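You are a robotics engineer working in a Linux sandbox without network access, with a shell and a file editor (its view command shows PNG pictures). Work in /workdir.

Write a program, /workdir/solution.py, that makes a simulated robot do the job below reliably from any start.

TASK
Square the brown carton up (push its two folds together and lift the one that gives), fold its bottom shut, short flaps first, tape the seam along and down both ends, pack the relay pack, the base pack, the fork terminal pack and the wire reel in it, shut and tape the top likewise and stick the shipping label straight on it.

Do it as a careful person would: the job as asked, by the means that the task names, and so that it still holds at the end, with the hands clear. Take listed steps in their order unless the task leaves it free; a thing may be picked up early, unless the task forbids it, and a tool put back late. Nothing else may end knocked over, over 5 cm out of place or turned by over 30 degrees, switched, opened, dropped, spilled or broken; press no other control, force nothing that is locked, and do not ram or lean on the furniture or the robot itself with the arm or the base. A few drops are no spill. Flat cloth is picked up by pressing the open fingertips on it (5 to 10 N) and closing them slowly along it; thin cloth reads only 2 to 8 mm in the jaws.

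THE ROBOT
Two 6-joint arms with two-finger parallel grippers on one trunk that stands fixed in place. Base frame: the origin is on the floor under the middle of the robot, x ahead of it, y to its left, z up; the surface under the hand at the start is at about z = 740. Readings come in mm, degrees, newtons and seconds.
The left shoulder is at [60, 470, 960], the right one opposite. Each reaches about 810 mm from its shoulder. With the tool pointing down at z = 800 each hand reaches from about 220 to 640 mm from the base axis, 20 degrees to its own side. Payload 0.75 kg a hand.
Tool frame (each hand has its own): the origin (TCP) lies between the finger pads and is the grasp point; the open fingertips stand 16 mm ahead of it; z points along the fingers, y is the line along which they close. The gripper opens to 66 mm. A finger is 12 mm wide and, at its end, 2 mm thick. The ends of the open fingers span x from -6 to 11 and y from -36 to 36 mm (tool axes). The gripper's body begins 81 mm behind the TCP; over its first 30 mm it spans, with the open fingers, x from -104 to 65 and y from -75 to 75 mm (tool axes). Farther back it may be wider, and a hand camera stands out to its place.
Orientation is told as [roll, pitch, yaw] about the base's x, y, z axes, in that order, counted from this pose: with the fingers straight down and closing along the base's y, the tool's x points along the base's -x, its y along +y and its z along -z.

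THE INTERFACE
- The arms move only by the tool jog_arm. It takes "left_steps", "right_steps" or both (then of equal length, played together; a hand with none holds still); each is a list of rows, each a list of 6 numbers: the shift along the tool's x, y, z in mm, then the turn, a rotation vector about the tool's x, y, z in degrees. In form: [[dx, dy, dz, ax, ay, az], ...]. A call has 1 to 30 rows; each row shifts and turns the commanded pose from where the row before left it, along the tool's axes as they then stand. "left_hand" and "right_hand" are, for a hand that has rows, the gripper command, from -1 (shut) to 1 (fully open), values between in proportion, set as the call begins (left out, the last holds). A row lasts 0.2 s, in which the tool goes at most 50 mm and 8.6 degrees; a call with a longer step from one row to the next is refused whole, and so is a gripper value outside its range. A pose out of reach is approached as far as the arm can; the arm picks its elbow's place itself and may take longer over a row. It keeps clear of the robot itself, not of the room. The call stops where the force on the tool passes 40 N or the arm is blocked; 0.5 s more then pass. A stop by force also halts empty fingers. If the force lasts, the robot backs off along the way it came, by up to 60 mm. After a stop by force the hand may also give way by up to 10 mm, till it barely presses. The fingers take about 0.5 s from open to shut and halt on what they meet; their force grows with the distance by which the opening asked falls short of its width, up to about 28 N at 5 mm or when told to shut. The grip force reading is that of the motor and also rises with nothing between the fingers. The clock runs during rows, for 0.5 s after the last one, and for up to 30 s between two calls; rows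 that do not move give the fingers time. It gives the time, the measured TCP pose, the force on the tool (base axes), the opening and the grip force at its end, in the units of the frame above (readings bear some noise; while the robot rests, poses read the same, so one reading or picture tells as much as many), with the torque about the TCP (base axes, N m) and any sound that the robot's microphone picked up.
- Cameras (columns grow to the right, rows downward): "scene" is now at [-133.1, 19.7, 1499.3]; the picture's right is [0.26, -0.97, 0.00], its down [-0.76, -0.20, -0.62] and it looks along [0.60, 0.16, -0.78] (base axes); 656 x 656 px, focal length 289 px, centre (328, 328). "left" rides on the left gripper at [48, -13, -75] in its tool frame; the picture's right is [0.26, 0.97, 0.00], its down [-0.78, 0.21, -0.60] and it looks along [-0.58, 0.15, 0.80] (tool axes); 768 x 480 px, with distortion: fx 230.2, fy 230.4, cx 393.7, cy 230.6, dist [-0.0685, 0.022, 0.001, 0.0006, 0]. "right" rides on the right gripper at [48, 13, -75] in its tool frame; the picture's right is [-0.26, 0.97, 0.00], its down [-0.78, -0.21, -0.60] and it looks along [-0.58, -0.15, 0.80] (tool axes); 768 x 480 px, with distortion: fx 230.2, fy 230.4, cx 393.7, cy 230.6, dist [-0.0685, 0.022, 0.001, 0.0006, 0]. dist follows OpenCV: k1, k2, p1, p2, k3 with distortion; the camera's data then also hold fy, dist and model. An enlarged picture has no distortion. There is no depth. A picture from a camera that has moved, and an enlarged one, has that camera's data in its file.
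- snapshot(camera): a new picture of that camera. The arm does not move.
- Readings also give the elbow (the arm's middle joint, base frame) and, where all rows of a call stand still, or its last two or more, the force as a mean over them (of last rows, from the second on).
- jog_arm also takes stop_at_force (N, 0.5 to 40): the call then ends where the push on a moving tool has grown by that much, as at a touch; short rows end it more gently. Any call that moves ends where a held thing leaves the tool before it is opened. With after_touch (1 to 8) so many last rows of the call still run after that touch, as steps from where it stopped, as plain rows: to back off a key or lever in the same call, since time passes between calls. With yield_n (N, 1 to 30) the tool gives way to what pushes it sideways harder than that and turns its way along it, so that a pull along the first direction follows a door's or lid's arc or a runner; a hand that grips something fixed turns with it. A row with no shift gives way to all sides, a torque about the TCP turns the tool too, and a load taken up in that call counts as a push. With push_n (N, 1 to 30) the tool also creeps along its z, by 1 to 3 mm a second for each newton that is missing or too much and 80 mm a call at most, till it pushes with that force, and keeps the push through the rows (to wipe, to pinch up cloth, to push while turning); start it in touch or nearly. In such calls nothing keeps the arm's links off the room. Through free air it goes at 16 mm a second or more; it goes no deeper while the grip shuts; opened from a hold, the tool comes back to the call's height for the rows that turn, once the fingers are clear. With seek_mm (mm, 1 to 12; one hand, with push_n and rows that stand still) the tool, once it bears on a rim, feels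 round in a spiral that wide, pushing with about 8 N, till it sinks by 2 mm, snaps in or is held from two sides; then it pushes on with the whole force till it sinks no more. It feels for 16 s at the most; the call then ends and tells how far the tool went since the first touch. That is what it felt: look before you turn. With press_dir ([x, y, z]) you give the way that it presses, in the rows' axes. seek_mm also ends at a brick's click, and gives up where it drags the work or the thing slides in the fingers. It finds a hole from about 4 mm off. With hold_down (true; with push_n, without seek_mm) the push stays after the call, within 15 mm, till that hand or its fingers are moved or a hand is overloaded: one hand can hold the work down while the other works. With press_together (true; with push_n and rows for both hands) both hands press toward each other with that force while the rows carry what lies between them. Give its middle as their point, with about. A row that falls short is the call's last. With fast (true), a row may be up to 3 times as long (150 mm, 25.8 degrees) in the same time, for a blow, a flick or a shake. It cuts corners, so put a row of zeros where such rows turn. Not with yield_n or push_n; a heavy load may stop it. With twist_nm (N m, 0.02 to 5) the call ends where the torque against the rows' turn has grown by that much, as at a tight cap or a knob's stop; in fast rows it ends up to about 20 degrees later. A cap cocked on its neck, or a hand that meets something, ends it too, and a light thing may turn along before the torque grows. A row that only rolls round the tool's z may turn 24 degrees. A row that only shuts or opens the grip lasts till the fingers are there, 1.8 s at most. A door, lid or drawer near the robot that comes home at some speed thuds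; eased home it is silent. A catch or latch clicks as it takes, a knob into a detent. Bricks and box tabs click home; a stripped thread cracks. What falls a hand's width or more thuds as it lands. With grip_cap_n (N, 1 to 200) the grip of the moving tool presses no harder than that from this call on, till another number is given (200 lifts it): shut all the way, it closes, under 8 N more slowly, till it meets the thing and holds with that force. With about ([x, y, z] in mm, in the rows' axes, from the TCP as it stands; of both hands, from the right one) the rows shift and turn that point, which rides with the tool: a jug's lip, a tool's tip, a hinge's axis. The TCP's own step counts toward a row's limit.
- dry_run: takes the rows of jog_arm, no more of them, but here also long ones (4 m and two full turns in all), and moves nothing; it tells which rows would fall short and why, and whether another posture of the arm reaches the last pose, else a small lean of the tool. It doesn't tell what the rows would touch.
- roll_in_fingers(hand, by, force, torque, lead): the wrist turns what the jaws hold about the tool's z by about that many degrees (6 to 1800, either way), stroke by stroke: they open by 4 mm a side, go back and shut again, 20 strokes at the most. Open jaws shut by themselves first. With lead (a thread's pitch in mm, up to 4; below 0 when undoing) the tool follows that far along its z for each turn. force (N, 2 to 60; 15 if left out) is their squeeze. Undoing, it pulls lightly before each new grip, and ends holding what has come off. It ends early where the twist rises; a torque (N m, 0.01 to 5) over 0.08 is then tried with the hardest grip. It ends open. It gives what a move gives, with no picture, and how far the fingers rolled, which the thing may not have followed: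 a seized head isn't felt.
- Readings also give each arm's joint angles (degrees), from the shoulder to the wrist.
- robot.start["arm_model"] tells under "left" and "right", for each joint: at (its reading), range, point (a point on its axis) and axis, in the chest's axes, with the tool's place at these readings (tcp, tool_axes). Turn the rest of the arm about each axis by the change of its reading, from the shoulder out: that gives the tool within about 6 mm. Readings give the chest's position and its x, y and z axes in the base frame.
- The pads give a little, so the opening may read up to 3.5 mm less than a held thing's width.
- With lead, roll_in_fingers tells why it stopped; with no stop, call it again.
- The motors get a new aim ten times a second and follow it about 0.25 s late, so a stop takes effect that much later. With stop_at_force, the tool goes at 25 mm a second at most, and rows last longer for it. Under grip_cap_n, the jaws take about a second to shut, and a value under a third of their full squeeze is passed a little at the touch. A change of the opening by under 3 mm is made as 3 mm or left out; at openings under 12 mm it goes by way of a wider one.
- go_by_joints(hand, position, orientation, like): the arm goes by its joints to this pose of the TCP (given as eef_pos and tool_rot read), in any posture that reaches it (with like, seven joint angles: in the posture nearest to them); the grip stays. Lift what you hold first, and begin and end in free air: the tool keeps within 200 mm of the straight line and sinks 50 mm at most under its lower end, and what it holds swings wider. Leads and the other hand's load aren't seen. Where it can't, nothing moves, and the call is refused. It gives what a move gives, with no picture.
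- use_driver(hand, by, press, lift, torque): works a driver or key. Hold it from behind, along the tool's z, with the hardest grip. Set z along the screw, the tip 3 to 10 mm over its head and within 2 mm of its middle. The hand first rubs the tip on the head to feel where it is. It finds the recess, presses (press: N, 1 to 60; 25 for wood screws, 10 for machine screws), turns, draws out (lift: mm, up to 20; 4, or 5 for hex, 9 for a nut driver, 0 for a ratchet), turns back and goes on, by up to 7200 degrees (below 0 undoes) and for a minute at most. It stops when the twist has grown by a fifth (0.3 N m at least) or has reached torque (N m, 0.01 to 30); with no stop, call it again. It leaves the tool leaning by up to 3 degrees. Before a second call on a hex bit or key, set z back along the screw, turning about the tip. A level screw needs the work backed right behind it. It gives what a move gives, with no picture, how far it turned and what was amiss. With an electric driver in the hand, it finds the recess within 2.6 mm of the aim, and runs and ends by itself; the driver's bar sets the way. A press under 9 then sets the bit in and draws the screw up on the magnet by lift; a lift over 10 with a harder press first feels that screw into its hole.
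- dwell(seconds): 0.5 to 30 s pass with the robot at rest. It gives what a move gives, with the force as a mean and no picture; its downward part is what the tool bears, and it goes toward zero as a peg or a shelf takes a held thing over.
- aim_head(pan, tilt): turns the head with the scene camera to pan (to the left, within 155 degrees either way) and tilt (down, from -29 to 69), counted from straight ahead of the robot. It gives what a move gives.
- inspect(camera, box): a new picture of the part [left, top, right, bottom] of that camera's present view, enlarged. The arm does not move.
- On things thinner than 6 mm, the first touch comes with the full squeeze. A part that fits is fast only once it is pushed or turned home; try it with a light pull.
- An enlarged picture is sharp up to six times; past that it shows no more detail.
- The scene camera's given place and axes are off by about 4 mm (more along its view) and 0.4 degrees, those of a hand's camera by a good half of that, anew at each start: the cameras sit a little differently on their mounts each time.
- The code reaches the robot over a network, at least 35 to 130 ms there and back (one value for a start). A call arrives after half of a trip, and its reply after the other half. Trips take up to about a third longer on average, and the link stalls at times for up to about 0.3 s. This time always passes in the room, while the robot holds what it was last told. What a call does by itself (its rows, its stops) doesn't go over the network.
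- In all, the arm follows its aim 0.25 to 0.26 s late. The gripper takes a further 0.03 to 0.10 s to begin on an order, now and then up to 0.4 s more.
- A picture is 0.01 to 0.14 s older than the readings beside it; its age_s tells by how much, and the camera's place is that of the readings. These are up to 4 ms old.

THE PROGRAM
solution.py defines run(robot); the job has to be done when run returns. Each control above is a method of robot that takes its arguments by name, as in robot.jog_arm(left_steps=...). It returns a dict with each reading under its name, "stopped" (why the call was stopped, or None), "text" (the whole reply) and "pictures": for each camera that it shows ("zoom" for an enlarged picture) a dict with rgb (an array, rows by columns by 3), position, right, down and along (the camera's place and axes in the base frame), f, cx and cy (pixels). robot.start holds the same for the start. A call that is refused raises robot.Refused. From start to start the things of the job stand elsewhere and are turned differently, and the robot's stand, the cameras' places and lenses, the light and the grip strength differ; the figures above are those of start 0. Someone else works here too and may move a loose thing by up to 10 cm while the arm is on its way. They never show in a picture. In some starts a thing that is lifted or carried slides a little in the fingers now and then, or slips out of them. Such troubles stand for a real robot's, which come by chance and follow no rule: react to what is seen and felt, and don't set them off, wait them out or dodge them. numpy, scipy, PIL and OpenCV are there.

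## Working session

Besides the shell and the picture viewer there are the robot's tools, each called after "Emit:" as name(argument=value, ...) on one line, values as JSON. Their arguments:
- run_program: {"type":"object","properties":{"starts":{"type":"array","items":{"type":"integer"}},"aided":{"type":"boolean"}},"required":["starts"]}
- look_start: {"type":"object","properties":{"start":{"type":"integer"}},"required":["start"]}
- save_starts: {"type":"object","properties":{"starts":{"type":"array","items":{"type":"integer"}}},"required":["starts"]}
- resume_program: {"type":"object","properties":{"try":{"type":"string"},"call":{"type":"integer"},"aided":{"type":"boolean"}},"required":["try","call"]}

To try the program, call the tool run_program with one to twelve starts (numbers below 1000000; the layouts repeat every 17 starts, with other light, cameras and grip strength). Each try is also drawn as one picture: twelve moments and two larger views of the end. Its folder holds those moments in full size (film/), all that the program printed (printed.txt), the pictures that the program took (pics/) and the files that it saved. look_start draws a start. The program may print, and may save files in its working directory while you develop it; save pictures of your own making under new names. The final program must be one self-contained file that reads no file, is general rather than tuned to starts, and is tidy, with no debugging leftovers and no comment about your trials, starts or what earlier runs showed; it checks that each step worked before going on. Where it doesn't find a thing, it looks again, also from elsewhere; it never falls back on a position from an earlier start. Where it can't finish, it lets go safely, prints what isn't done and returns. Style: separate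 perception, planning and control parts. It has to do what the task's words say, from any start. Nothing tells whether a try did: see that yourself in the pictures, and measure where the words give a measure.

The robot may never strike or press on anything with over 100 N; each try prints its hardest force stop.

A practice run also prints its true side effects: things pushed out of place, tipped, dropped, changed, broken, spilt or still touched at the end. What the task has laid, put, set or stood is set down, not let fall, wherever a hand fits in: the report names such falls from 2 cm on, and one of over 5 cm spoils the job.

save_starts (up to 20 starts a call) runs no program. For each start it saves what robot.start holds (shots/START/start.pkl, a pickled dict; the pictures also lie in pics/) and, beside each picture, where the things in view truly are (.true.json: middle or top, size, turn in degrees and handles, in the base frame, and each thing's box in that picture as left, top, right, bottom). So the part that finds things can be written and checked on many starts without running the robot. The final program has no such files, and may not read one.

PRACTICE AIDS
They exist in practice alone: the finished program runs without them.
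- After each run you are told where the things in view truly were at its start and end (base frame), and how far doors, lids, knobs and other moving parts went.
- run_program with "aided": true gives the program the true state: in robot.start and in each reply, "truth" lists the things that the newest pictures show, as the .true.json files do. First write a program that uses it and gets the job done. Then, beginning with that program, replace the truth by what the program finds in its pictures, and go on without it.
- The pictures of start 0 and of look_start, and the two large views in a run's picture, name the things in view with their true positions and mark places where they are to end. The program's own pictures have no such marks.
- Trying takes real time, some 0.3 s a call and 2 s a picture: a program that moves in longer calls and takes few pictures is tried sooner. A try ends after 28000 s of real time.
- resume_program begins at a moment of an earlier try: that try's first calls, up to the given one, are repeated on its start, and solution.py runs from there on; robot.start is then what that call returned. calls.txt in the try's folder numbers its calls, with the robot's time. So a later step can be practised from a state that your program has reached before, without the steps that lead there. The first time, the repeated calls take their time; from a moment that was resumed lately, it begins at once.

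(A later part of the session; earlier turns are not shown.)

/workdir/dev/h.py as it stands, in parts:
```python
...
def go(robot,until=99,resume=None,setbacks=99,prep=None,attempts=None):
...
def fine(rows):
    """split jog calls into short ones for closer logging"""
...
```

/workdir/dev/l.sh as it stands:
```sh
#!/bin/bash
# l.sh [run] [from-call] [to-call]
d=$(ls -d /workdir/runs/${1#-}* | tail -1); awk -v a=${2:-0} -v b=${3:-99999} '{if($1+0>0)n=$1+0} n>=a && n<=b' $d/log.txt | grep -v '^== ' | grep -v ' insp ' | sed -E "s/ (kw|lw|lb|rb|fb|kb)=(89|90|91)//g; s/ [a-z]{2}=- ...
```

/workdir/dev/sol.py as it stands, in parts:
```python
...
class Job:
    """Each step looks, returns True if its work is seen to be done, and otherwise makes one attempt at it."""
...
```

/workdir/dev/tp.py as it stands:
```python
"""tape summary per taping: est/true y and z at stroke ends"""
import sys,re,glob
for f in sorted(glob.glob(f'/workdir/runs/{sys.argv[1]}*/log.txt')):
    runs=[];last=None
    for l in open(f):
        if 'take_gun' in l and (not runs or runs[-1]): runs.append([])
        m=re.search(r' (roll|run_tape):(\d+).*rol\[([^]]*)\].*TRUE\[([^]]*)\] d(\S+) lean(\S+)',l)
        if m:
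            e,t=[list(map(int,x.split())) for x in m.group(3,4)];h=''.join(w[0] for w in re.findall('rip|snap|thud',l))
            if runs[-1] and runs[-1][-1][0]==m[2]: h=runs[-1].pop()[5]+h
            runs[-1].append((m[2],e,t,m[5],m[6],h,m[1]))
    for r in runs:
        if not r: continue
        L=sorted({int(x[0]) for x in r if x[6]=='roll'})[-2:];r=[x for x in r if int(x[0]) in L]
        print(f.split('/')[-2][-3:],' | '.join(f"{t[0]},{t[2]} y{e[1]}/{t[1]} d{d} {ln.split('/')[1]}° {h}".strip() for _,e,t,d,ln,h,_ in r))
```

View /workdir/v/a.png

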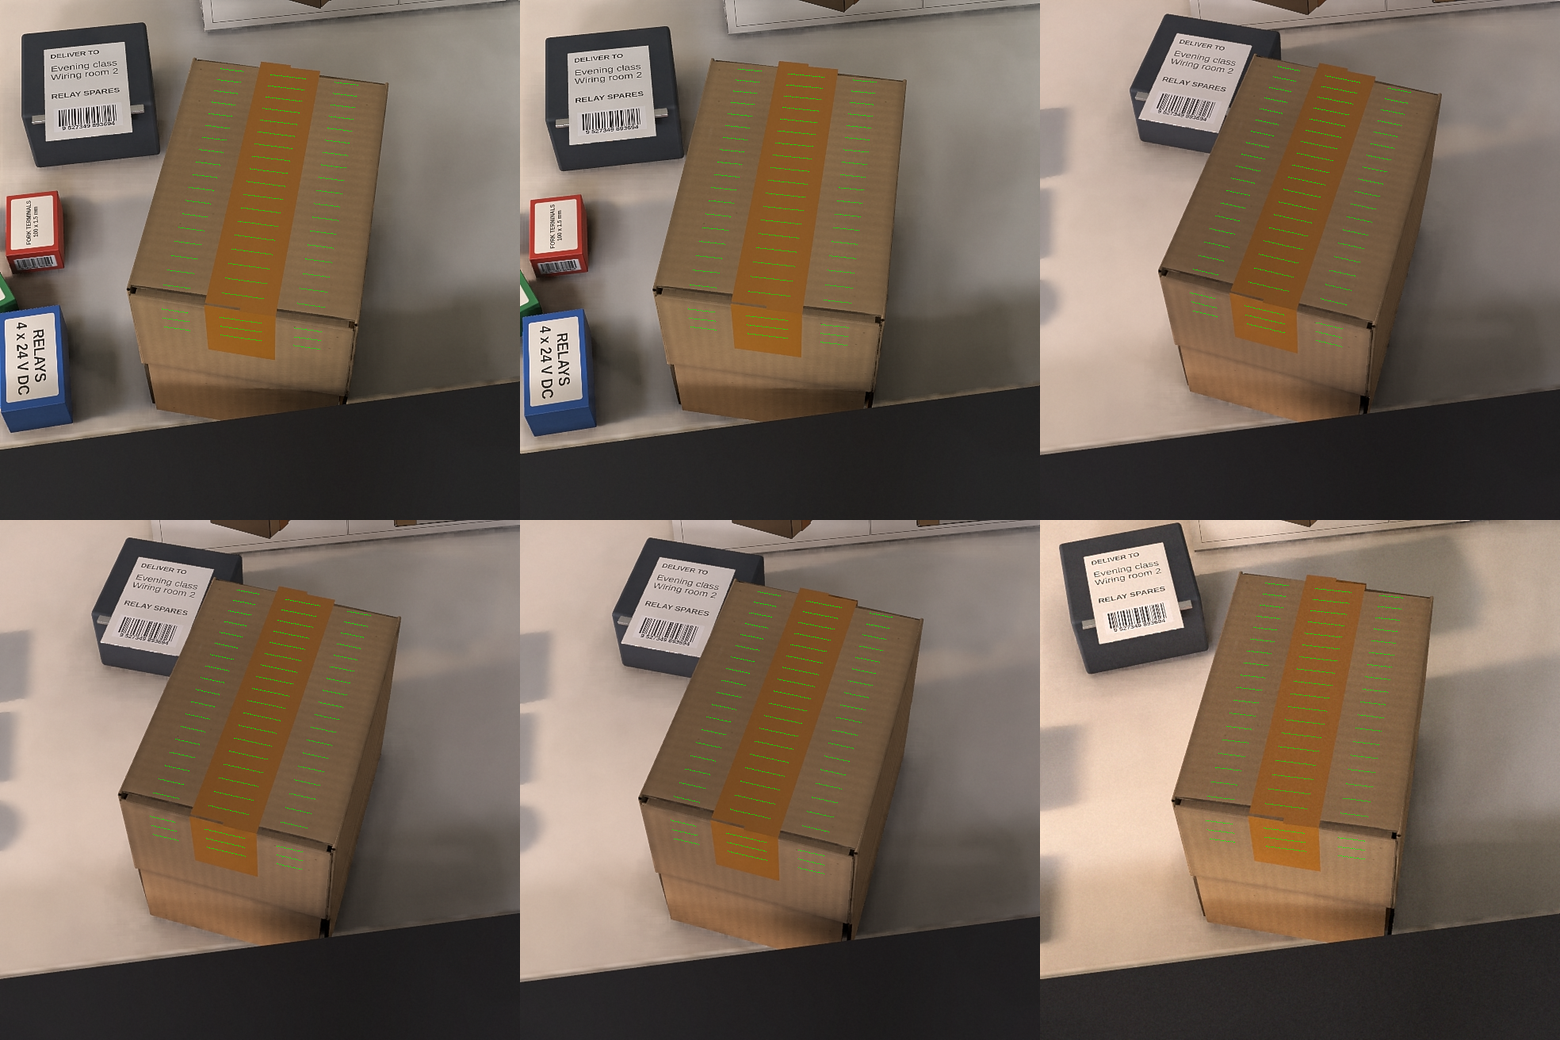

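```bash
cd /workdir; bash dev/l.sh 109_start151 236 262 | cut -c1-260; cat src/46_tape.py
```

```text
236 t507 jog_ take_gun:2212  r[ 393 -590  201] o22 rol[ 386 -420  -44] q[  5  62 -34] TRUE[ 377 -424  -63] d0 lean58/28 ft=4 lb=92
237 t514 jog_ show_gun:2228  r[ 279 -260  376] o22 rol[  38 -213   18] q[ 37  53 107] TRUE[  39 -195   13] d0 lean-1/4 ft=4 lb=92
238 t516 jog_ show_gun:2228  r[ 296 -261  384] o22 rol[  -7 -186   26] q[ 41  52 127] TRUE[  -1 -168   22] d1 lean-6/-12 ft=4 lb=92
   fit tape gun in the hand [ 5.2  1.3 -0.5  2.6  5.5  0.3] 0.63 0.90
240 t518 jog_ show_gun:2228  r[ 293 -261  388] o22 rol[  -7 -186   26] q[ 36  59 130] TRUE[  -6 -182   26] d0 lean-2/-13 C[ 297 -152  866] y-17 t90 lb=92
   fit tape gun in the hand [ 1.3  1.4  0.1 -0.4 -0.1 -0.2] 0.62 0.90
242 t520 jog_ run_tape:2242  r[ 290 -252  436] o22 rol[ -10 -185   73] q[ 42  74 121] TRUE[ -11 -183   75] d0 lean-1/-1 C[ 297 -152  866] y-17 t90 lb=92
243 t523 jog_ run_tape:2243  r[ 486 -120  414] o22 rol[137   0  50] q[ 38  67 127] TRUE[139   0  53] d0 lean-1/-1 C[ 297 -152  866] y-17 t90 lb=92
244 t526 jog_ roll:2264  r[ 490 -120  323] o22 rol[141   0 -41] q[ 44  54 114] TRUE[141   0 -38] d-0 lean-1/-1 C[ 297 -152  866] y-17 t90 lb=92
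245 t528 jog_ roll:2265  r[ 488 -121  318] o22 rol[139  -3 -45] q[ 44  54 113] TRUE[140  -3 -42] d0 lean-1/-0 C[ 297 -152  866] y-17 t90 lb=92
246 t530 jog_ roll:2268  l[270 -71 186] o51 r[ 466 -112  319] o23 rol[107  -1 -43] q[ 45  53 116] TRUE[130   0 -44] d7 lean-1/-1 C[ 297 -152  866] y-17 t90 lb=92
247 t535 jog_ roll:2270  l[270 -71 186] o50 r[ 479 -118  401] o22 rol[130  -1  37] q[ 38  64 126] TRUE[133  -1  35] d1 lean-1/-1 C[ 297 -152  866] y-17 t90 lb=92 heard: rip
248 t537 jog_ show_gun:2228  r[ 468 -104  415] o22 rol[117   3  51] q[ 42  75 121] TRUE[123   3  49] d2 lean-1/10 C[ 297 -152  866] y-17 t90 lb=92
   fit tape gun in the hand [ 4.3  0.9  1.9  0.1 -0.2  0. ] 0.70 0.83
250 t544 jog_ run_tape:2247  r[287 -55 344] o22 rol[104  -2  46] q[ 99 -37  28] TRUE[107  -2  42] d-1 lean1/0 lb=92
251 t545 jog_ roll:2264  r[287 -55 344] o22 rol[104  -2  45] q[ 99 -37  28] TRUE[107  -2  42] d-1 lean1/0 lb=92
252 t546 jog_ roll:2265  r[283 -51 342] o22 rol[97  2 41] q[ 99 -37  29] TRUE[101   3  39] d-0 lean-0/0 lb=92
253 t549 jog_ roll:2268  l[270 -70 186] o50 r[279 -50 310] o22 rol[89  3  3] q[ 91 -36  41] TRUE[103   1  15] d5 lean-1/-1 lb=92 heard: snap, rip
254 t552 jog_ roll:2270  l[270 -70 186] o50 r[246 -39 304] o23 rol[53  1 -2] q[ 94 -43  42] TRUE[72  2 15] d7 lean-1/-0 lb=92 heard: rip
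255 t556 jog_ run_tape:2252  l[331 -26 185] o50
256 t557 jog_ roll:2268  l[331 -26 185] o50 r[245 -38 303] o24 rol[52  2 -3] q[ 93 -43  43] TRUE[71  3 14] d7 lean-1/-0
257 t564 jog_ roll:2270  l[332 -26 186] o50 r[ 83  12 298] o24 rol[-116    1   -8] q[104 -66  43] TRUE[-94   3  14] d8 lean-0/-1 heard: rip, rip, rip, rip, rip
258 t565 jog_ roll:2270  l[332 -25 185] o50 r[ 83  12 298] o24 rol[-116    1   -8] q[104 -66  43] TRUE[-94   3  14] d8 lean-0/-1
259 t568 jog_ roll:2264  r[ 36  25 263] o22 rol[-141    3  -11] q[ 98 -75  45] TRUE[-139   -1  -17] d-1 lean-1/-2
260 t569 jog_ roll:2265  r[ 38  27 261] o22 rol[-141    2  -14] q[ 99 -75  44] TRUE[-139   -1  -20] d-1 lean0/-2
261 t571 jog_ roll:2268  l[318 -30 185] o50 r[ 55  22 261] o22 rol[-122    2  -10] q[ 98 -74  44] TRUE[-123   -2  -21] d-3 lean1/-2 heard: rip
262 t577 jog_ roll:2270  l[330 -26 185] o50 r[ 42  27 325] o23 rol[-137    4   49] q[102 -76  33] TRUE[-140    2   36] d-4 lean1/-1 heard: rip
# ----------------------------------------------------------------------------------------------
# Planning: the tape gun
# ----------------------------------------------------------------------------------------------

GUN_WIDTH, GUN_WEIGHT, ROLLER_FORCE = 21, 4.2, 3.8
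GUN_CREEP = 13  # It is set down head first and slides forward as it levels out.
GUN_CLOUD = np.vstack([GUN_WITH_TAPE[:, ::3].reshape(-1, 3),
                       *(np.linspace((75, 35, z), (150, -42, z), 7) for z in (-24, 0, 24))])
Stroke = namedtuple("Stroke", "coming rolling going give")


def on_gun_handle(lean):
    """The handle lies on the finger pads; any deeper in the hand it would twist."""
    return shift(-49, -16, -1) @ ry(180 - lean) @ TIPS_FROM_TCP


GUN_TAKEN, GUN_HANGING = on_gun_handle(8), on_gun_handle(35)


def rolling_gun(rim, x, up, trail, y=0):
    """The gun upright with its roller at a place along the seam, and its handle leaned toward the near end."""
    return rim @ shift(x, y, up) @ ry(-trail) @ pointing((0, 0, 0), -Y, -Z) @ shift(*-ROLLER)


def gun_beside(carton):
    return rolling_gun(carton.pose, -10, 200, 0, -190)


def showing_gun(roller, camera):
    """The gun upright and edge-on to the camera, so that its side plate does not hide the tape."""
    ahead, left, _ = roller - camera[:3, 3]
    return rolling_gun(shift(*roller) @ rz(math.degrees(math.atan2(left, ahead)) + 3), 0, 0, 0)


def tape_strokes(rim, hold, aside=0, stray=0):
    """The roller goes up the far wall, along the seam in two stretches, and down the near wall.

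    The gun gives by turning in the fingers, which on the top takes its roller ahead as well as up.
    The push on the far wall makes the roller stray to the left, and it swings back on its way to the near wall.
    """
    end, top, ahead = HALF_LENGTH + CARD + ROLLER_RADIUS, CARD / 2 + ROLLER_RADIUS, rim[:3, 0]
    on_top = 58, -(ROLLER_FORCE + 0.6) * Z, -Z - 0.85 * ahead

    def hand(x, up, trail):
        left = np.interp(x, (-end, -HALF_LENGTH, 58, 95, end - 4), (2.5 - 0.1 * stray, 1.5 - 0.55 * stray,
                                                                   0.5 - 0.8 * stray, -1 - 0.8 * stray, -4))
        return rolling_gun(rim, x, up, trail, left + aside) @ hold

    def stroke(trail, push, give, *parts):
        coming, rolling, going = ([hand(x, up, trail) for x, up in part] for part in parts)
        return Stroke(coming, [Press(pose, push) for pose in rolling], going, give)

    return {"far end": stroke(0, -ROLLER_FORCE * ahead, -ahead, [(end + 14, 45), (end + 14, -44)],
                              [(end - 4, -43), (end - 4, -5)], [(end + 8, -4), (end + 5, 36)]),
            "first stretch": stroke(*on_top, [(98, 40)], [(96, top - 6), (60, top - 6)], []),
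            "second stretch": stroke(*on_top, [], [(58, top - 12), (-HALF_LENGTH, top - 12)], []),
            "near end": stroke(68, ROLLER_FORCE * ahead, ahead, [(-end - 16, 20), (-end - 16, -16)],
                               [(-end, -18), (-end, -44)], [(-end - 14, -36), (-end - 10, 50)])}


def steadying_path(rim):
    """The left hand leaves the seam and presses beside it, so that the roller does not shift the carton."""
    over = [on_long_flap(rim @ shift(x), "left", 90, radius, off, slope)
            for x, radius, off, slope in ((-52, 85, 30, 22), (-5, 25, 30, 30), (-5, 25, 11, 30))]
    return [*over[:-1], Press(over[-1], -10 * Z)]
```

```bash
cd /workdir; ls runs/109_start151/film; python3 dev/tp.py 109 | cut -c1-86 | grep -v '^151'
```

```text
00_0s.png
01_51s.png
02_95s.png
03_159s.png
04_254s.png
05_414s.png
06_577s.png
07_792s.png
08_979s.png
09_1207s.png
10_1410s.png
11_1664s.png
111 128,-48 y-3/3 d4 -1° r | 135,31 y-2/0 d0 -1° r | 108,15 y3/1 d4 -1° r | 78,15 y1/3
111 127,-48 y-2/2 d6 -1° r | 132,26 y-4/2 d1 -0° r | 107,16 y3/4 d5 0° r | 74,14 y0/3 
130 129,-38 y-5/1 d4 -0° r | 129,38 y-5/-2 d1 1° r | 91,15 y4/9 d2 1° r | 60,15 y1/5 d
130 126,-41 y-3/4 d4 -1° r | 131,34 y-2/5 d2 0° r | 92,15 y0/7 d2 1° r | 63,15 y-3/6 d
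138 128,-42 y-4/4 d5 -1° r | 129,38 y-4/4 d1 0° r | 90,15 y5/8 d3 1° r | 62,14 y2/5 d3
138 127,-43 y-3/2 d5 -1° r | 128,31 y-4/4 d1 -1° r | 91,14 y0/3 d2 1° r | 63,15 y-3/2 
141 130,-42 y-1/1 d8 1° | 128,36 y-2/-3 d1 1° r | 93,16 y3/0 d3 -1° sr | 63,15 y0/1 d6
141 130,-39 y-1/3 d8 0° r | 135,38 y-4/-7 d1 0° r | 95,13 y4/1 d3 -1° sr | 68,14 y2/1 
141 130,-39 y6/7 d8 0° r | 129,37 y2/-1 d1 1° r | 95,14 y10/7 d4 -1° r | 66,13 y6/7 d6
141 128,-40 y1/2 d8 -0° | 135,35 y-1/0 d2 0° rr | 94,16 y0/1 d4 -0° r | 62,15 y-2/2 d6
142 130,-43 y-4/0 d5 -0° r | 132,35 y-4/1 d1 1° r | 97,16 y1/4 d3 1° r | 68,15 y-2/1 d
142 129,-44 y-3/1 d5 -0° r | 130,28 y-5/2 d1 0° r | 96,15 y0/4 d3 0° r | 67,16 y-3/4 d
143 130,-41 y-4/-1 d4 -1° r | 132,39 y-2/-1 d1 0° r | 97,15 y1/1 d3 -1° r | 68,15 y1/2
143 127,-39 y-3/2 d5 -1° r | 132,38 y-3/3 d2 0° r | 94,15 y-1/3 d3 -0° r | 62,15 y-3/4
150 131,-39 y-4/1 d4 -1° r | 135,40 y-2/3 d1 -0° r | 98,15 y2/5 d2 0° r | 68,15 y1/3 d
150 126,-40 y-2/1 d4 -2° r | 132,35 y-3/2 d1 -0° r | 97,16 y-1/2 d2 0° r | 63,14 y-1/4
152 130,-41 y-4/0 d5 -1° r | 136,39 y-3/1 d1 -0° r | 100,14 y4/8 d3 0° r | 72,14 y3/9 
152 128,-41 y-1/3 d5 -1° r | 131,33 y-1/5 d1 0° r | 99,15 y-3/1 d4 0° r | 69,15 y-6/2 
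155 129,-41 y-5/1 d6 -1° r | 129,39 y-4/3 d1 -1° r | 92,14 y1/4 d3 0° r | 63,15 y-2/3 
155 126,-43 y-5/2 d4 -1° r | 129,30 y-4/7 d1 0° r | 91,15 y-1/6 d2 1° r | 61,15 y-5/2 
161 129,-38 y-3/3 d3 1° r | 137,39 y-2/0 d1 1° rr | 100,16 y5/5 d2 0° r | 70,15 y3/4 d
161 126,-39 y-5/-2 d3 -1° r | 133,34 y-5/0 d1 0° r | 98,16 y2/5 d2 1° r | 69,15 y1/4 d
174 129,-38 y-3/2 d4 0° r | 133,41 y0/1 d1 1° rr | 94,16 y6/8 d2 1° r | 64,14 y4/6 d1 
174 127,-40 y-6/-1 d4 0° r | 130,33 y-4/0 d1 1° r | 92,14 y1/4 d2 1° r | 63,16 y-1/3 d
```

```bash
cd /workdir; for r in runs/109_*; do echo -n "${r: -3}: "; grep "roll:2268" $r/log.txt | grep -o "rol\[ *1[0-9][0-9] .* -[0-9]*\] q" | awk '{printf "%s ",$1}'; done; echo; cat > solution.py <<'E'
import sys;sys.path.insert(0,'/workdir/dev')
import h
def prep(job,spy):
    roll=h.Job.roll;n=[0]
    def myroll(self,stroke):
        if not n[0]: h.fine(2)(job,spy)
        r=roll(self,stroke);n[0]+=1
        if n[0]==2: raise h.Halt
        return r
    h.Job.roll=myroll
def run(robot): h.go(robot,until=8,resume=('109_start151',219),prep=prep)
E
```

```text
111: rol[113 rol[110 130: rol[117 rol[116 138: rol[115 rol[114 141: rol[103 rol[103 rol[101 rol[104 142: rol[115 rol[114 143: rol[115 rol[111 150: rol[116 rol[115 151: rol[107 rol[105 rol[106 rol[107 rol[104 rol[106 rol[105 rol[105 152: rol[113 rol[111 155: rol[113 rol[115 161: rol[113 rol[114 174: rol[117 rol[118 
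```

Emit:
resume_program(try="109_start151", call=219, aided=true)

```text
start 151: the program ran to its end; ended at 580 s after 84 calls; force stops 0; side effects: spares carton front bottom is still touched; spares gun is still touched; picture: runs/110_start151/film.png
truly, at the start (base frame, mm): brown carton middle [400.0, -175.0, 742.0], turned -90.0 degrees; relay pack middle [312.0, 54.0, 759.0], turned 12.0 degrees; brown carton inside top [355.0, -175.0, 818.0], turned -90.0 degrees; base pack middle [346.0, 180.0, 757.0], turned -156.0 degrees; fork terminal pack middle [425.0, 30.0, 755.0], turned -93.0 degrees; wire reel middle [434.0, 217.0, 758.0], turned -106.0 degrees; shipping label middle [530.0, 60.0, 815.0], turned -90.0 degrees; label feeder middle [556.0, 60.0, 777.0], turned -90.0 degrees; brown carton left bottom flap middle [315.0, -140.0, 748.0], turned to 0.0 degrees (shut 90.0, open 0.0); brown carton front bottom flap middle [311.0, -175.0, 742.0], turned to 0.0 degrees (shut 90.0, open 0.0); brown carton left wall middle [400.0, -140.0, 748.0], turned to 2.0 degrees (shut 90.0, open 0.0); brown carton left top flap middle [485.0, -140.0, 748.0], turned to 0.0 degrees (shut 90.0, open 0.0); brown carton back bottom flap middle [311.0, -325.0, 751.0], turned to 0.0 degrees (shut 90.0, open 0.0); brown carton front top flap middle [489.0, -175.0, 742.0], turned to 0.0 degrees (shut 90.0, open 0.0); brown carton back wall middle [400.0, -325.0, 751.0], turned to 178.0 degrees (shut 90.0, open 0.0); brown carton back top flap middle [489.0, -325.0, 751.0], turned to 0.0 degrees (shut 90.0, open 0.0)
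truly, at the end (base frame, mm): brown carton middle [300.0, -153.0, 866.0], turned -17.0 degrees; relay pack middle [280.0, 116.0, 759.0], turned 92.0 degrees; brown carton inside top [323.0, -80.0, 911.0], turned -17.0 degrees; base pack middle [346.0, 180.0, 757.0], turned -156.0 degrees; fork terminal pack middle [420.0, 119.0, 755.0], turned -90.0 degrees; wire reel middle [434.0, 217.0, 758.0], turned -106.0 degrees; shipping label middle [530.0, 60.0, 815.0], turned -90.0 degrees; brown carton left bottom flap middle [251.0, -56.0, 913.0], turned to 90.8 degrees (shut 90.0, open 0.0); brown carton back bottom flap middle [331.0, -42.0, 917.0], turned to 90.4 degrees (shut 90.0, open 0.0); brown carton front bottom flap middle [311.0, -116.0, 917.0], turned to 90.4 degrees (shut 90.0, open 0.0); red tape gun middle [289.0, -69.0, 1040.0], turned -17.0 degrees; brown carton left wall middle [215.0, -45.0, 866.0], turned to 91.2 degrees (shut 90.0, open 0.0); brown carton back wall middle [343.0, -5.0, 866.0], turned to 88.8 degrees (shut 90.0, open 0.0); brown carton right bottom flap middle [391.0, -102.0, 912.0], turned to 91.1 degrees (shut 90.0, open 0.0); brown carton left top flap middle [215.0, -45.0, 781.0], turned to 0.0 degrees (shut 90.0, open 0.0); brown carton right wall middle [428.0, -112.0, 866.0], turned to 91.2 degrees (shut 90.0, open 0.0)
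truly, parts that move: brown carton left bottom flap turns from 90 (shut) to 0 (open) degrees: 0 at the start, 0 to 145.4 on the way, 90.8 at the end; brown carton front bottom flap turns from 90 (shut) to 0 (open) degrees: 0 at the start, -0.1 to 90.4 on the way, 90.4 at the end; brown carton left wall turns from 90 (shut) to 0 (open) degrees: 2 at the start, 2 to 135 on the way, 91.2 at the end; brown carton left top flap turns from 90 (shut) to 0 (open) degrees: 0 at the start, 0 to 0 on the way, 0 at the end; brown carton back bottom flap turns from 90 (shut) to 0 (open) degrees: 0 at the start, -2 to 90.4 on the way, 90.4 at the end; brown carton front top flap turns from 90 (shut) to 0 (open) degrees: 0 at the start, -1.3 to 4.6 on the way, 4.6 at the end; brown carton back wall turns from 90 (shut) to 0 (open) degrees: 178 at the start, 45 to 178 on the way, 88.8 at the end; brown carton back top flap turns from 90 (shut) to 0 (open) degrees: 0 at the start, -1.4 to 4.4 on the way, -1.4 at the end
GAVE UP taping the bottom 
8:219, end 303 203s
```

```bash
cd /workdir; r=$(ls -d runs/* | tail -1); grep "roll:" $r/log.txt | sed 's/l\[[^]]*\] o5[0-9]//; s/q\[[^]]*\]//; s/C\[.*lb=92//' | cut -c1-150
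```

```text
242 t522 jog_ roll:2264  r[ 488 -120  398] o22 rol[140  -1  35]  TRUE[137   6  38] d0 lean-2/1 C[ 299 -154  866] y-18 t90 fb=90 ft=4 kb=89 kt=-1 kw=91
243 t523 jog_ roll:2264  r[ 488 -119  376] o22 rol[140  -1  12]  TRUE[137   6  15] d0 lean-2/1 C[ 299 -154  866] y-18 t90 fb=90 ft=4 kb=89 kt=-1 kw=91
244 t524 jog_ roll:2264  r[ 488 -119  356] o22 rol[140   0  -8]  TRUE[137   6  -5] d0 lean-2/1 C[ 299 -154  866] y-18 t90 fb=90 ft=4 kb=89 kt=-1 kw=91
245 t525 jog_ roll:2264  r[ 488 -120  336] o22 rol[142  -1 -28]  TRUE[140   4 -26] d0 lean-2/1 C[ 299 -154  866] y-18 t90 fb=90 ft=4 kb=89 kt=-1 kw=91
246 t526 jog_ roll:2264  r[ 488 -120  323] o22 rol[141  -1 -41]  TRUE[139   7 -38] d0 lean-2/1 C[ 299 -154  866] y-18 t90 fb=90 ft=4 kb=89 kt=-1 kw=91
247 t527 jog_ roll:2264  r[ 487 -120  322] o22 rol[139  -2 -42]  TRUE[135   5 -39] d0 lean-2/1 C[ 299 -154  866] y-18 t90 fb=90 ft=4 kb=89 kt=-1 kw=91
248 t528 jog_ roll:2265  r[ 487 -121  321] o22 rol[139  -4 -42]  TRUE[137   4 -40] d0 lean-1/1 C[ 299 -154  866] y-18 t90 fb=90 ft=4 kb=89 kt=-1 kw=91
249 t528 jog_ roll:2265  r[ 487 -121  321] o22 rol[139  -4 -42]  TRUE[137   3 -40] d1 lean-1/0 C[ 299 -154  866] y-18 t90 fb=90 ft=4 kb=89 kt=-1 kw=91
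250 t530 jog_ roll:2268   r[ 478 -117  320] o22 rol[126  -3 -43]  TRUE[126   4 -41] d1 lean-1/0 C[ 299 -154  866] y-18 t90 fb=90 ft=4 kb=89 kt=-1 kw=9
251 t530 jog_ roll:2268   r[ 467 -113  321] o23 rol[110  -2 -42]  TRUE[125   6 -43] d6 lean-2/0 C[ 299 -154  866] y-18 t90 fb=90 ft=4 kb=89 kt=-1 kw=9
252 t532 jog_ roll:2268   r[ 463 -111  320] o24 rol[104  -3 -42]  TRUE[127   6 -44] d8 lean-1/1 C[ 299 -154  866] y-18 t90 fb=90 ft=4 kb=89 kt=-1 kw=9
253 t532 jog_ roll:2268   r[ 463 -111  320] o24 rol[104  -3 -42]  TRUE[124   5 -44] d7 lean-1/1 C[ 299 -154  866] y-18 t90 fb=90 ft=4 kb=89 kt=-1 kw=9
254 t533 jog_ roll:2270   r[ 457 -109  322] o24 rol[ 99  -2 -40]  TRUE[124   5 -44] d9 lean-1/0 C[ 299 -154  866] y-18 t90 fb=90 ft=4 kb=89 kt=-1 kw=9
255 t534 jog_ roll:2270   r[ 451 -108  326] o25 rol[ 92  -2 -36]  TRUE[126   5 -39] d11 lean-1/0 C[ 299 -154  866] y-18 t90 fb=90 ft=5 kb=89 kt=-1 kw=
256 t535 jog_ roll:2270   r[ 451 -108  337] o25 rol[ 91  -2 -25]  TRUE[126   3 -30] d11 lean-1/0 C[ 299 -154  866] y-18 t90 fb=90 ft=5 kb=89 kt=-1 kw=
257 t536 jog_ roll:2270   r[ 451 -107  346] o25 rol[ 92  -1 -16]  TRUE[127   2 -20] d11 lean-0/-0 C[ 299 -154  866] y-18 t90 fb=90 ft=5 kb=89 kt=-1 kw
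258 t537 jog_ roll:2270   r[ 449 -107  356] o25 rol[90 -2 -6]  TRUE[127   4  -9] d12 lean-1/0 C[ 299 -154  866] y-18 t90 fb=90 ft=5 kb=89 kt=-1 kw=91 
259 t538 jog_ roll:2270   r[ 460 -108  361] o24 rol[102   1  -2]  TRUE[125   6  -6] d8 lean-1/1 C[ 299 -154  866] y-18 t90 fb=90 ft=5 kb=89 kt=-1 kw=9
260 t539 jog_ roll:2270   r[ 475 -116  360] o22 rol[124  -1  -4]  TRUE[125   7  -6] d2 lean-2/1 C[ 299 -154  866] y-18 t90 fb=90 ft=5 kb=89 kt=-1 kw=9
261 t540 jog_ roll:2270   r[ 481 -118  368] o22 rol[133  -2   4]  TRUE[134   4   1] d2 lean-2/1 C[ 299 -154  866] y-18 t90 fb=90 ft=5 kb=89 kt=-1 kw=9
262 t541 jog_ roll:2270   r[ 481 -119  376] o22 rol[133  -4  12]  TRUE[135   4  10] d2 lean-2/1 C[ 299 -154  866] y-18 t90 fb=90 ft=5 kb=89 kt=-1 kw=9
263 t542 jog_ roll:2270   r[ 480 -118  389] o22 rol[132  -2  25]  TRUE[134   4  22] d2 lean-2/1 C[ 299 -154  866] y-18 t90 fb=90 ft=5 kb=89 kt=-1 kw=9
264 t543 jog_ roll:2270   r[ 479 -118  398] o22 rol[131  -3  34]  TRUE[133   4  31] d2 lean-2/0 C[ 299 -154  866] y-18 t90 fb=90 ft=5 kb=89 kt=-1 kw=9
265 t544 jog_ roll:2270   r[ 479 -119  401] o22 rol[130  -3  37]  TRUE[131   3  35] d1 lean-2/0 C[ 299 -154  866] y-18 t90 fb=90 ft=5 kb=89 kt=-1 kw=9
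266 t545 jog_ roll:2270   r[ 479 -119  401] o22 rol[130  -3  37]  TRUE[132   3  34] d2 lean-2/0 C[ 299 -154  866] y-18 t90 fb=90 ft=5 kb=89 kt=-1 kw=9
286 t564 jog_ roll:2264  r[286 -55 345] o22 rol[104  -1  47]  TRUE[109   3  48] d1 lean-0/1 C[ 299 -154  866] y-17 t90 fb=90 kb=89 kw=91 lb=91 lw=91 r
287 t565 jog_ roll:2264  r[286 -55 345] o22 rol[104  -1  47]  TRUE[109   3  48] d1 lean-0/1 C[ 299 -154  866] y-17 t90 fb=90 kb=89 kw=91 lb=91 lw=91 r
288 t566 jog_ roll:2265  r[283 -51 342] o22 rol[97  2 41]  TRUE[103   5  44] d2 lean-0/1 C[ 299 -154  866] y-17 t90 fb=90 kb=89 kw=91 lb=91 lw=91 rb=9
289 t567 jog_ roll:2265  r[283 -50 342] o22 rol[96  3 40]  TRUE[101   7  42] d2 lean-0/1 C[ 299 -154  866] y-17 t90 fb=90 kb=89 kw=91 lb=91 lw=91 rb=9
290 t568 jog_ roll:2265  r[284 -54 341] o22 rol[98 -2 39]  TRUE[103   2  41] d2 lean-0/1 C[ 299 -154  866] y-17 t90 fb=90 kb=89 kw=91 lb=91 lw=91 rb=9
291 t569 jog_ roll:2265  r[284 -54 341] o22 rol[98 -2 39]  TRUE[102   2  40] d1 lean-0/0 C[ 299 -154  866] y-17 t90 fb=90 kb=89 kw=91 lb=91 lw=91 rb=9
292 t570 jog_ roll:2268   r[283 -54 329] o22 rol[95 -3 25]  TRUE[99  1 26] d1 lean-1/-0 C[ 299 -154  866] y-17 t90 fb=90 kb=89 kw=91 lb=91 lw=91 rb=91
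293 t571 jog_ roll:2268   r[282 -53 320] o22 rol[93 -1 14]  TRUE[97  2 16] d2 lean-1/0 C[ 300 -153  866] y-17 t90 fb=90 kb=90 kw=91 lb=91 lw=91 rb=91
294 t572 jog_ roll:2268   r[280 -50 313] o22 rol[90  2  8]  TRUE[98  3 15] d4 lean-1/-0 C[ 300 -153  866] y-17 t90 fb=90 kb=90 kw=91 lb=91 lw=91 rb=91
295 t573 jog_ roll:2268   r[279 -51 309] o23 rol[88  0  3]  TRUE[99  3 14] d5 lean-1/-0 C[ 300 -153  866] y-17 t90 fb=90 kb=90 kw=91 lb=91 lw=91 rb=91
296 t574 jog_ roll:2268   r[278 -50 310] o23 rol[87  2  2]  TRUE[100   3  16] d6 lean-1/-0 C[ 300 -153  866] y-17 t90 fb=90 kb=90 kw=91 lb=91 lw=91 rb
297 t575 jog_ roll:2270   r[276 -50 305] o23 rol[86  0 -1]  TRUE[102   2  16] d7 lean-1/-0 C[ 300 -153  866] y-17 t90 fb=90 kb=90 kw=91 lb=91 lw=91 rb
298 t576 jog_ roll:2270   r[270 -49 305] o24 rol[79 -2 -3]  TRUE[94  0 14] d7 lean-1/-1 C[ 300 -153  866] y-17 t90 fb=90 kb=90 kw=91 lb=91 lw=91 rb=91
299 t576 jog_ roll:2270   r[260 -45 303] o24 rol[68 -2 -3]  TRUE[83  0 14] d7 lean-1/-1 C[ 300 -153  866] y-17 t90 fb=90 kb=90 kw=91 lb=91 lw=91 rb=91
300 t578 jog_ roll:2270   r[251 -41 303] o24 rol[59 -1 -3]  TRUE[74  2 15] d7 lean-1/-1 C[ 300 -153  866] y-17 t90 fb=90 kb=90 kw=91 lb=91 lw=91 rb=91
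301 t578 jog_ roll:2270   r[246 -40 303] o24 rol[54 -1 -3]  TRUE[70  2 15] d7 lean-1/-1 C[ 300 -153  866] y-17 t90 fb=90 kb=90 kw=91 lb=91 lw=91 rb=91
302 t580 jog_ roll:2270   r[246 -40 303] o24 rol[54 -1 -3]  TRUE[70  2 15] d7 lean-1/-1 C[ 300 -153  866] y-17 t90 fb=90 kb=90 kw=91 lb=91 lw=91 rb=91
303 t580 jog_ roll:2270   r[246 -40 303] o24 rol[53 -1 -3]  TRUE[69  1 15] d7 lean-1/-1 C[ 300 -153  866] y-17 t90 fb=90 kb=90 kw=91 lb=91 lw=91 rb=91
```

```bash
cd /workdir && ls && wc -l src/* && cat solution.py
```

```text
dev
pics
runs
shots
solution.py
src
start0
v
   229 src/10_geometry.py
   120 src/20_models.py
   227 src/30_perception.py
   210 src/35_finding.py
   136 src/40_planning.py
   144 src/42_room.py
   208 src/44_carton.py
    67 src/46_tape.py
    71 src/47_packing.py
    85 src/48_places.py
   309 src/50_control.py
    75 src/55_eyes.py
   477 src/60_job.py
    12 src/90_run.py
  2370 total
import sys;sys.path.insert(0,'/workdir/dev')
import h
def prep(job,spy):
    roll=h.Job.roll;n=[0]
    def myroll(self,stroke):
        if not n[0]: h.fine(2)(job,spy)
        r=roll(self,stroke);n[0]+=1
        if n[0]==2: raise h.Halt
        return r
    h.Job.roll=myroll
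def run(robot): h.go(robot,until=8,resume=('109_start151',219),prep=prep)
```

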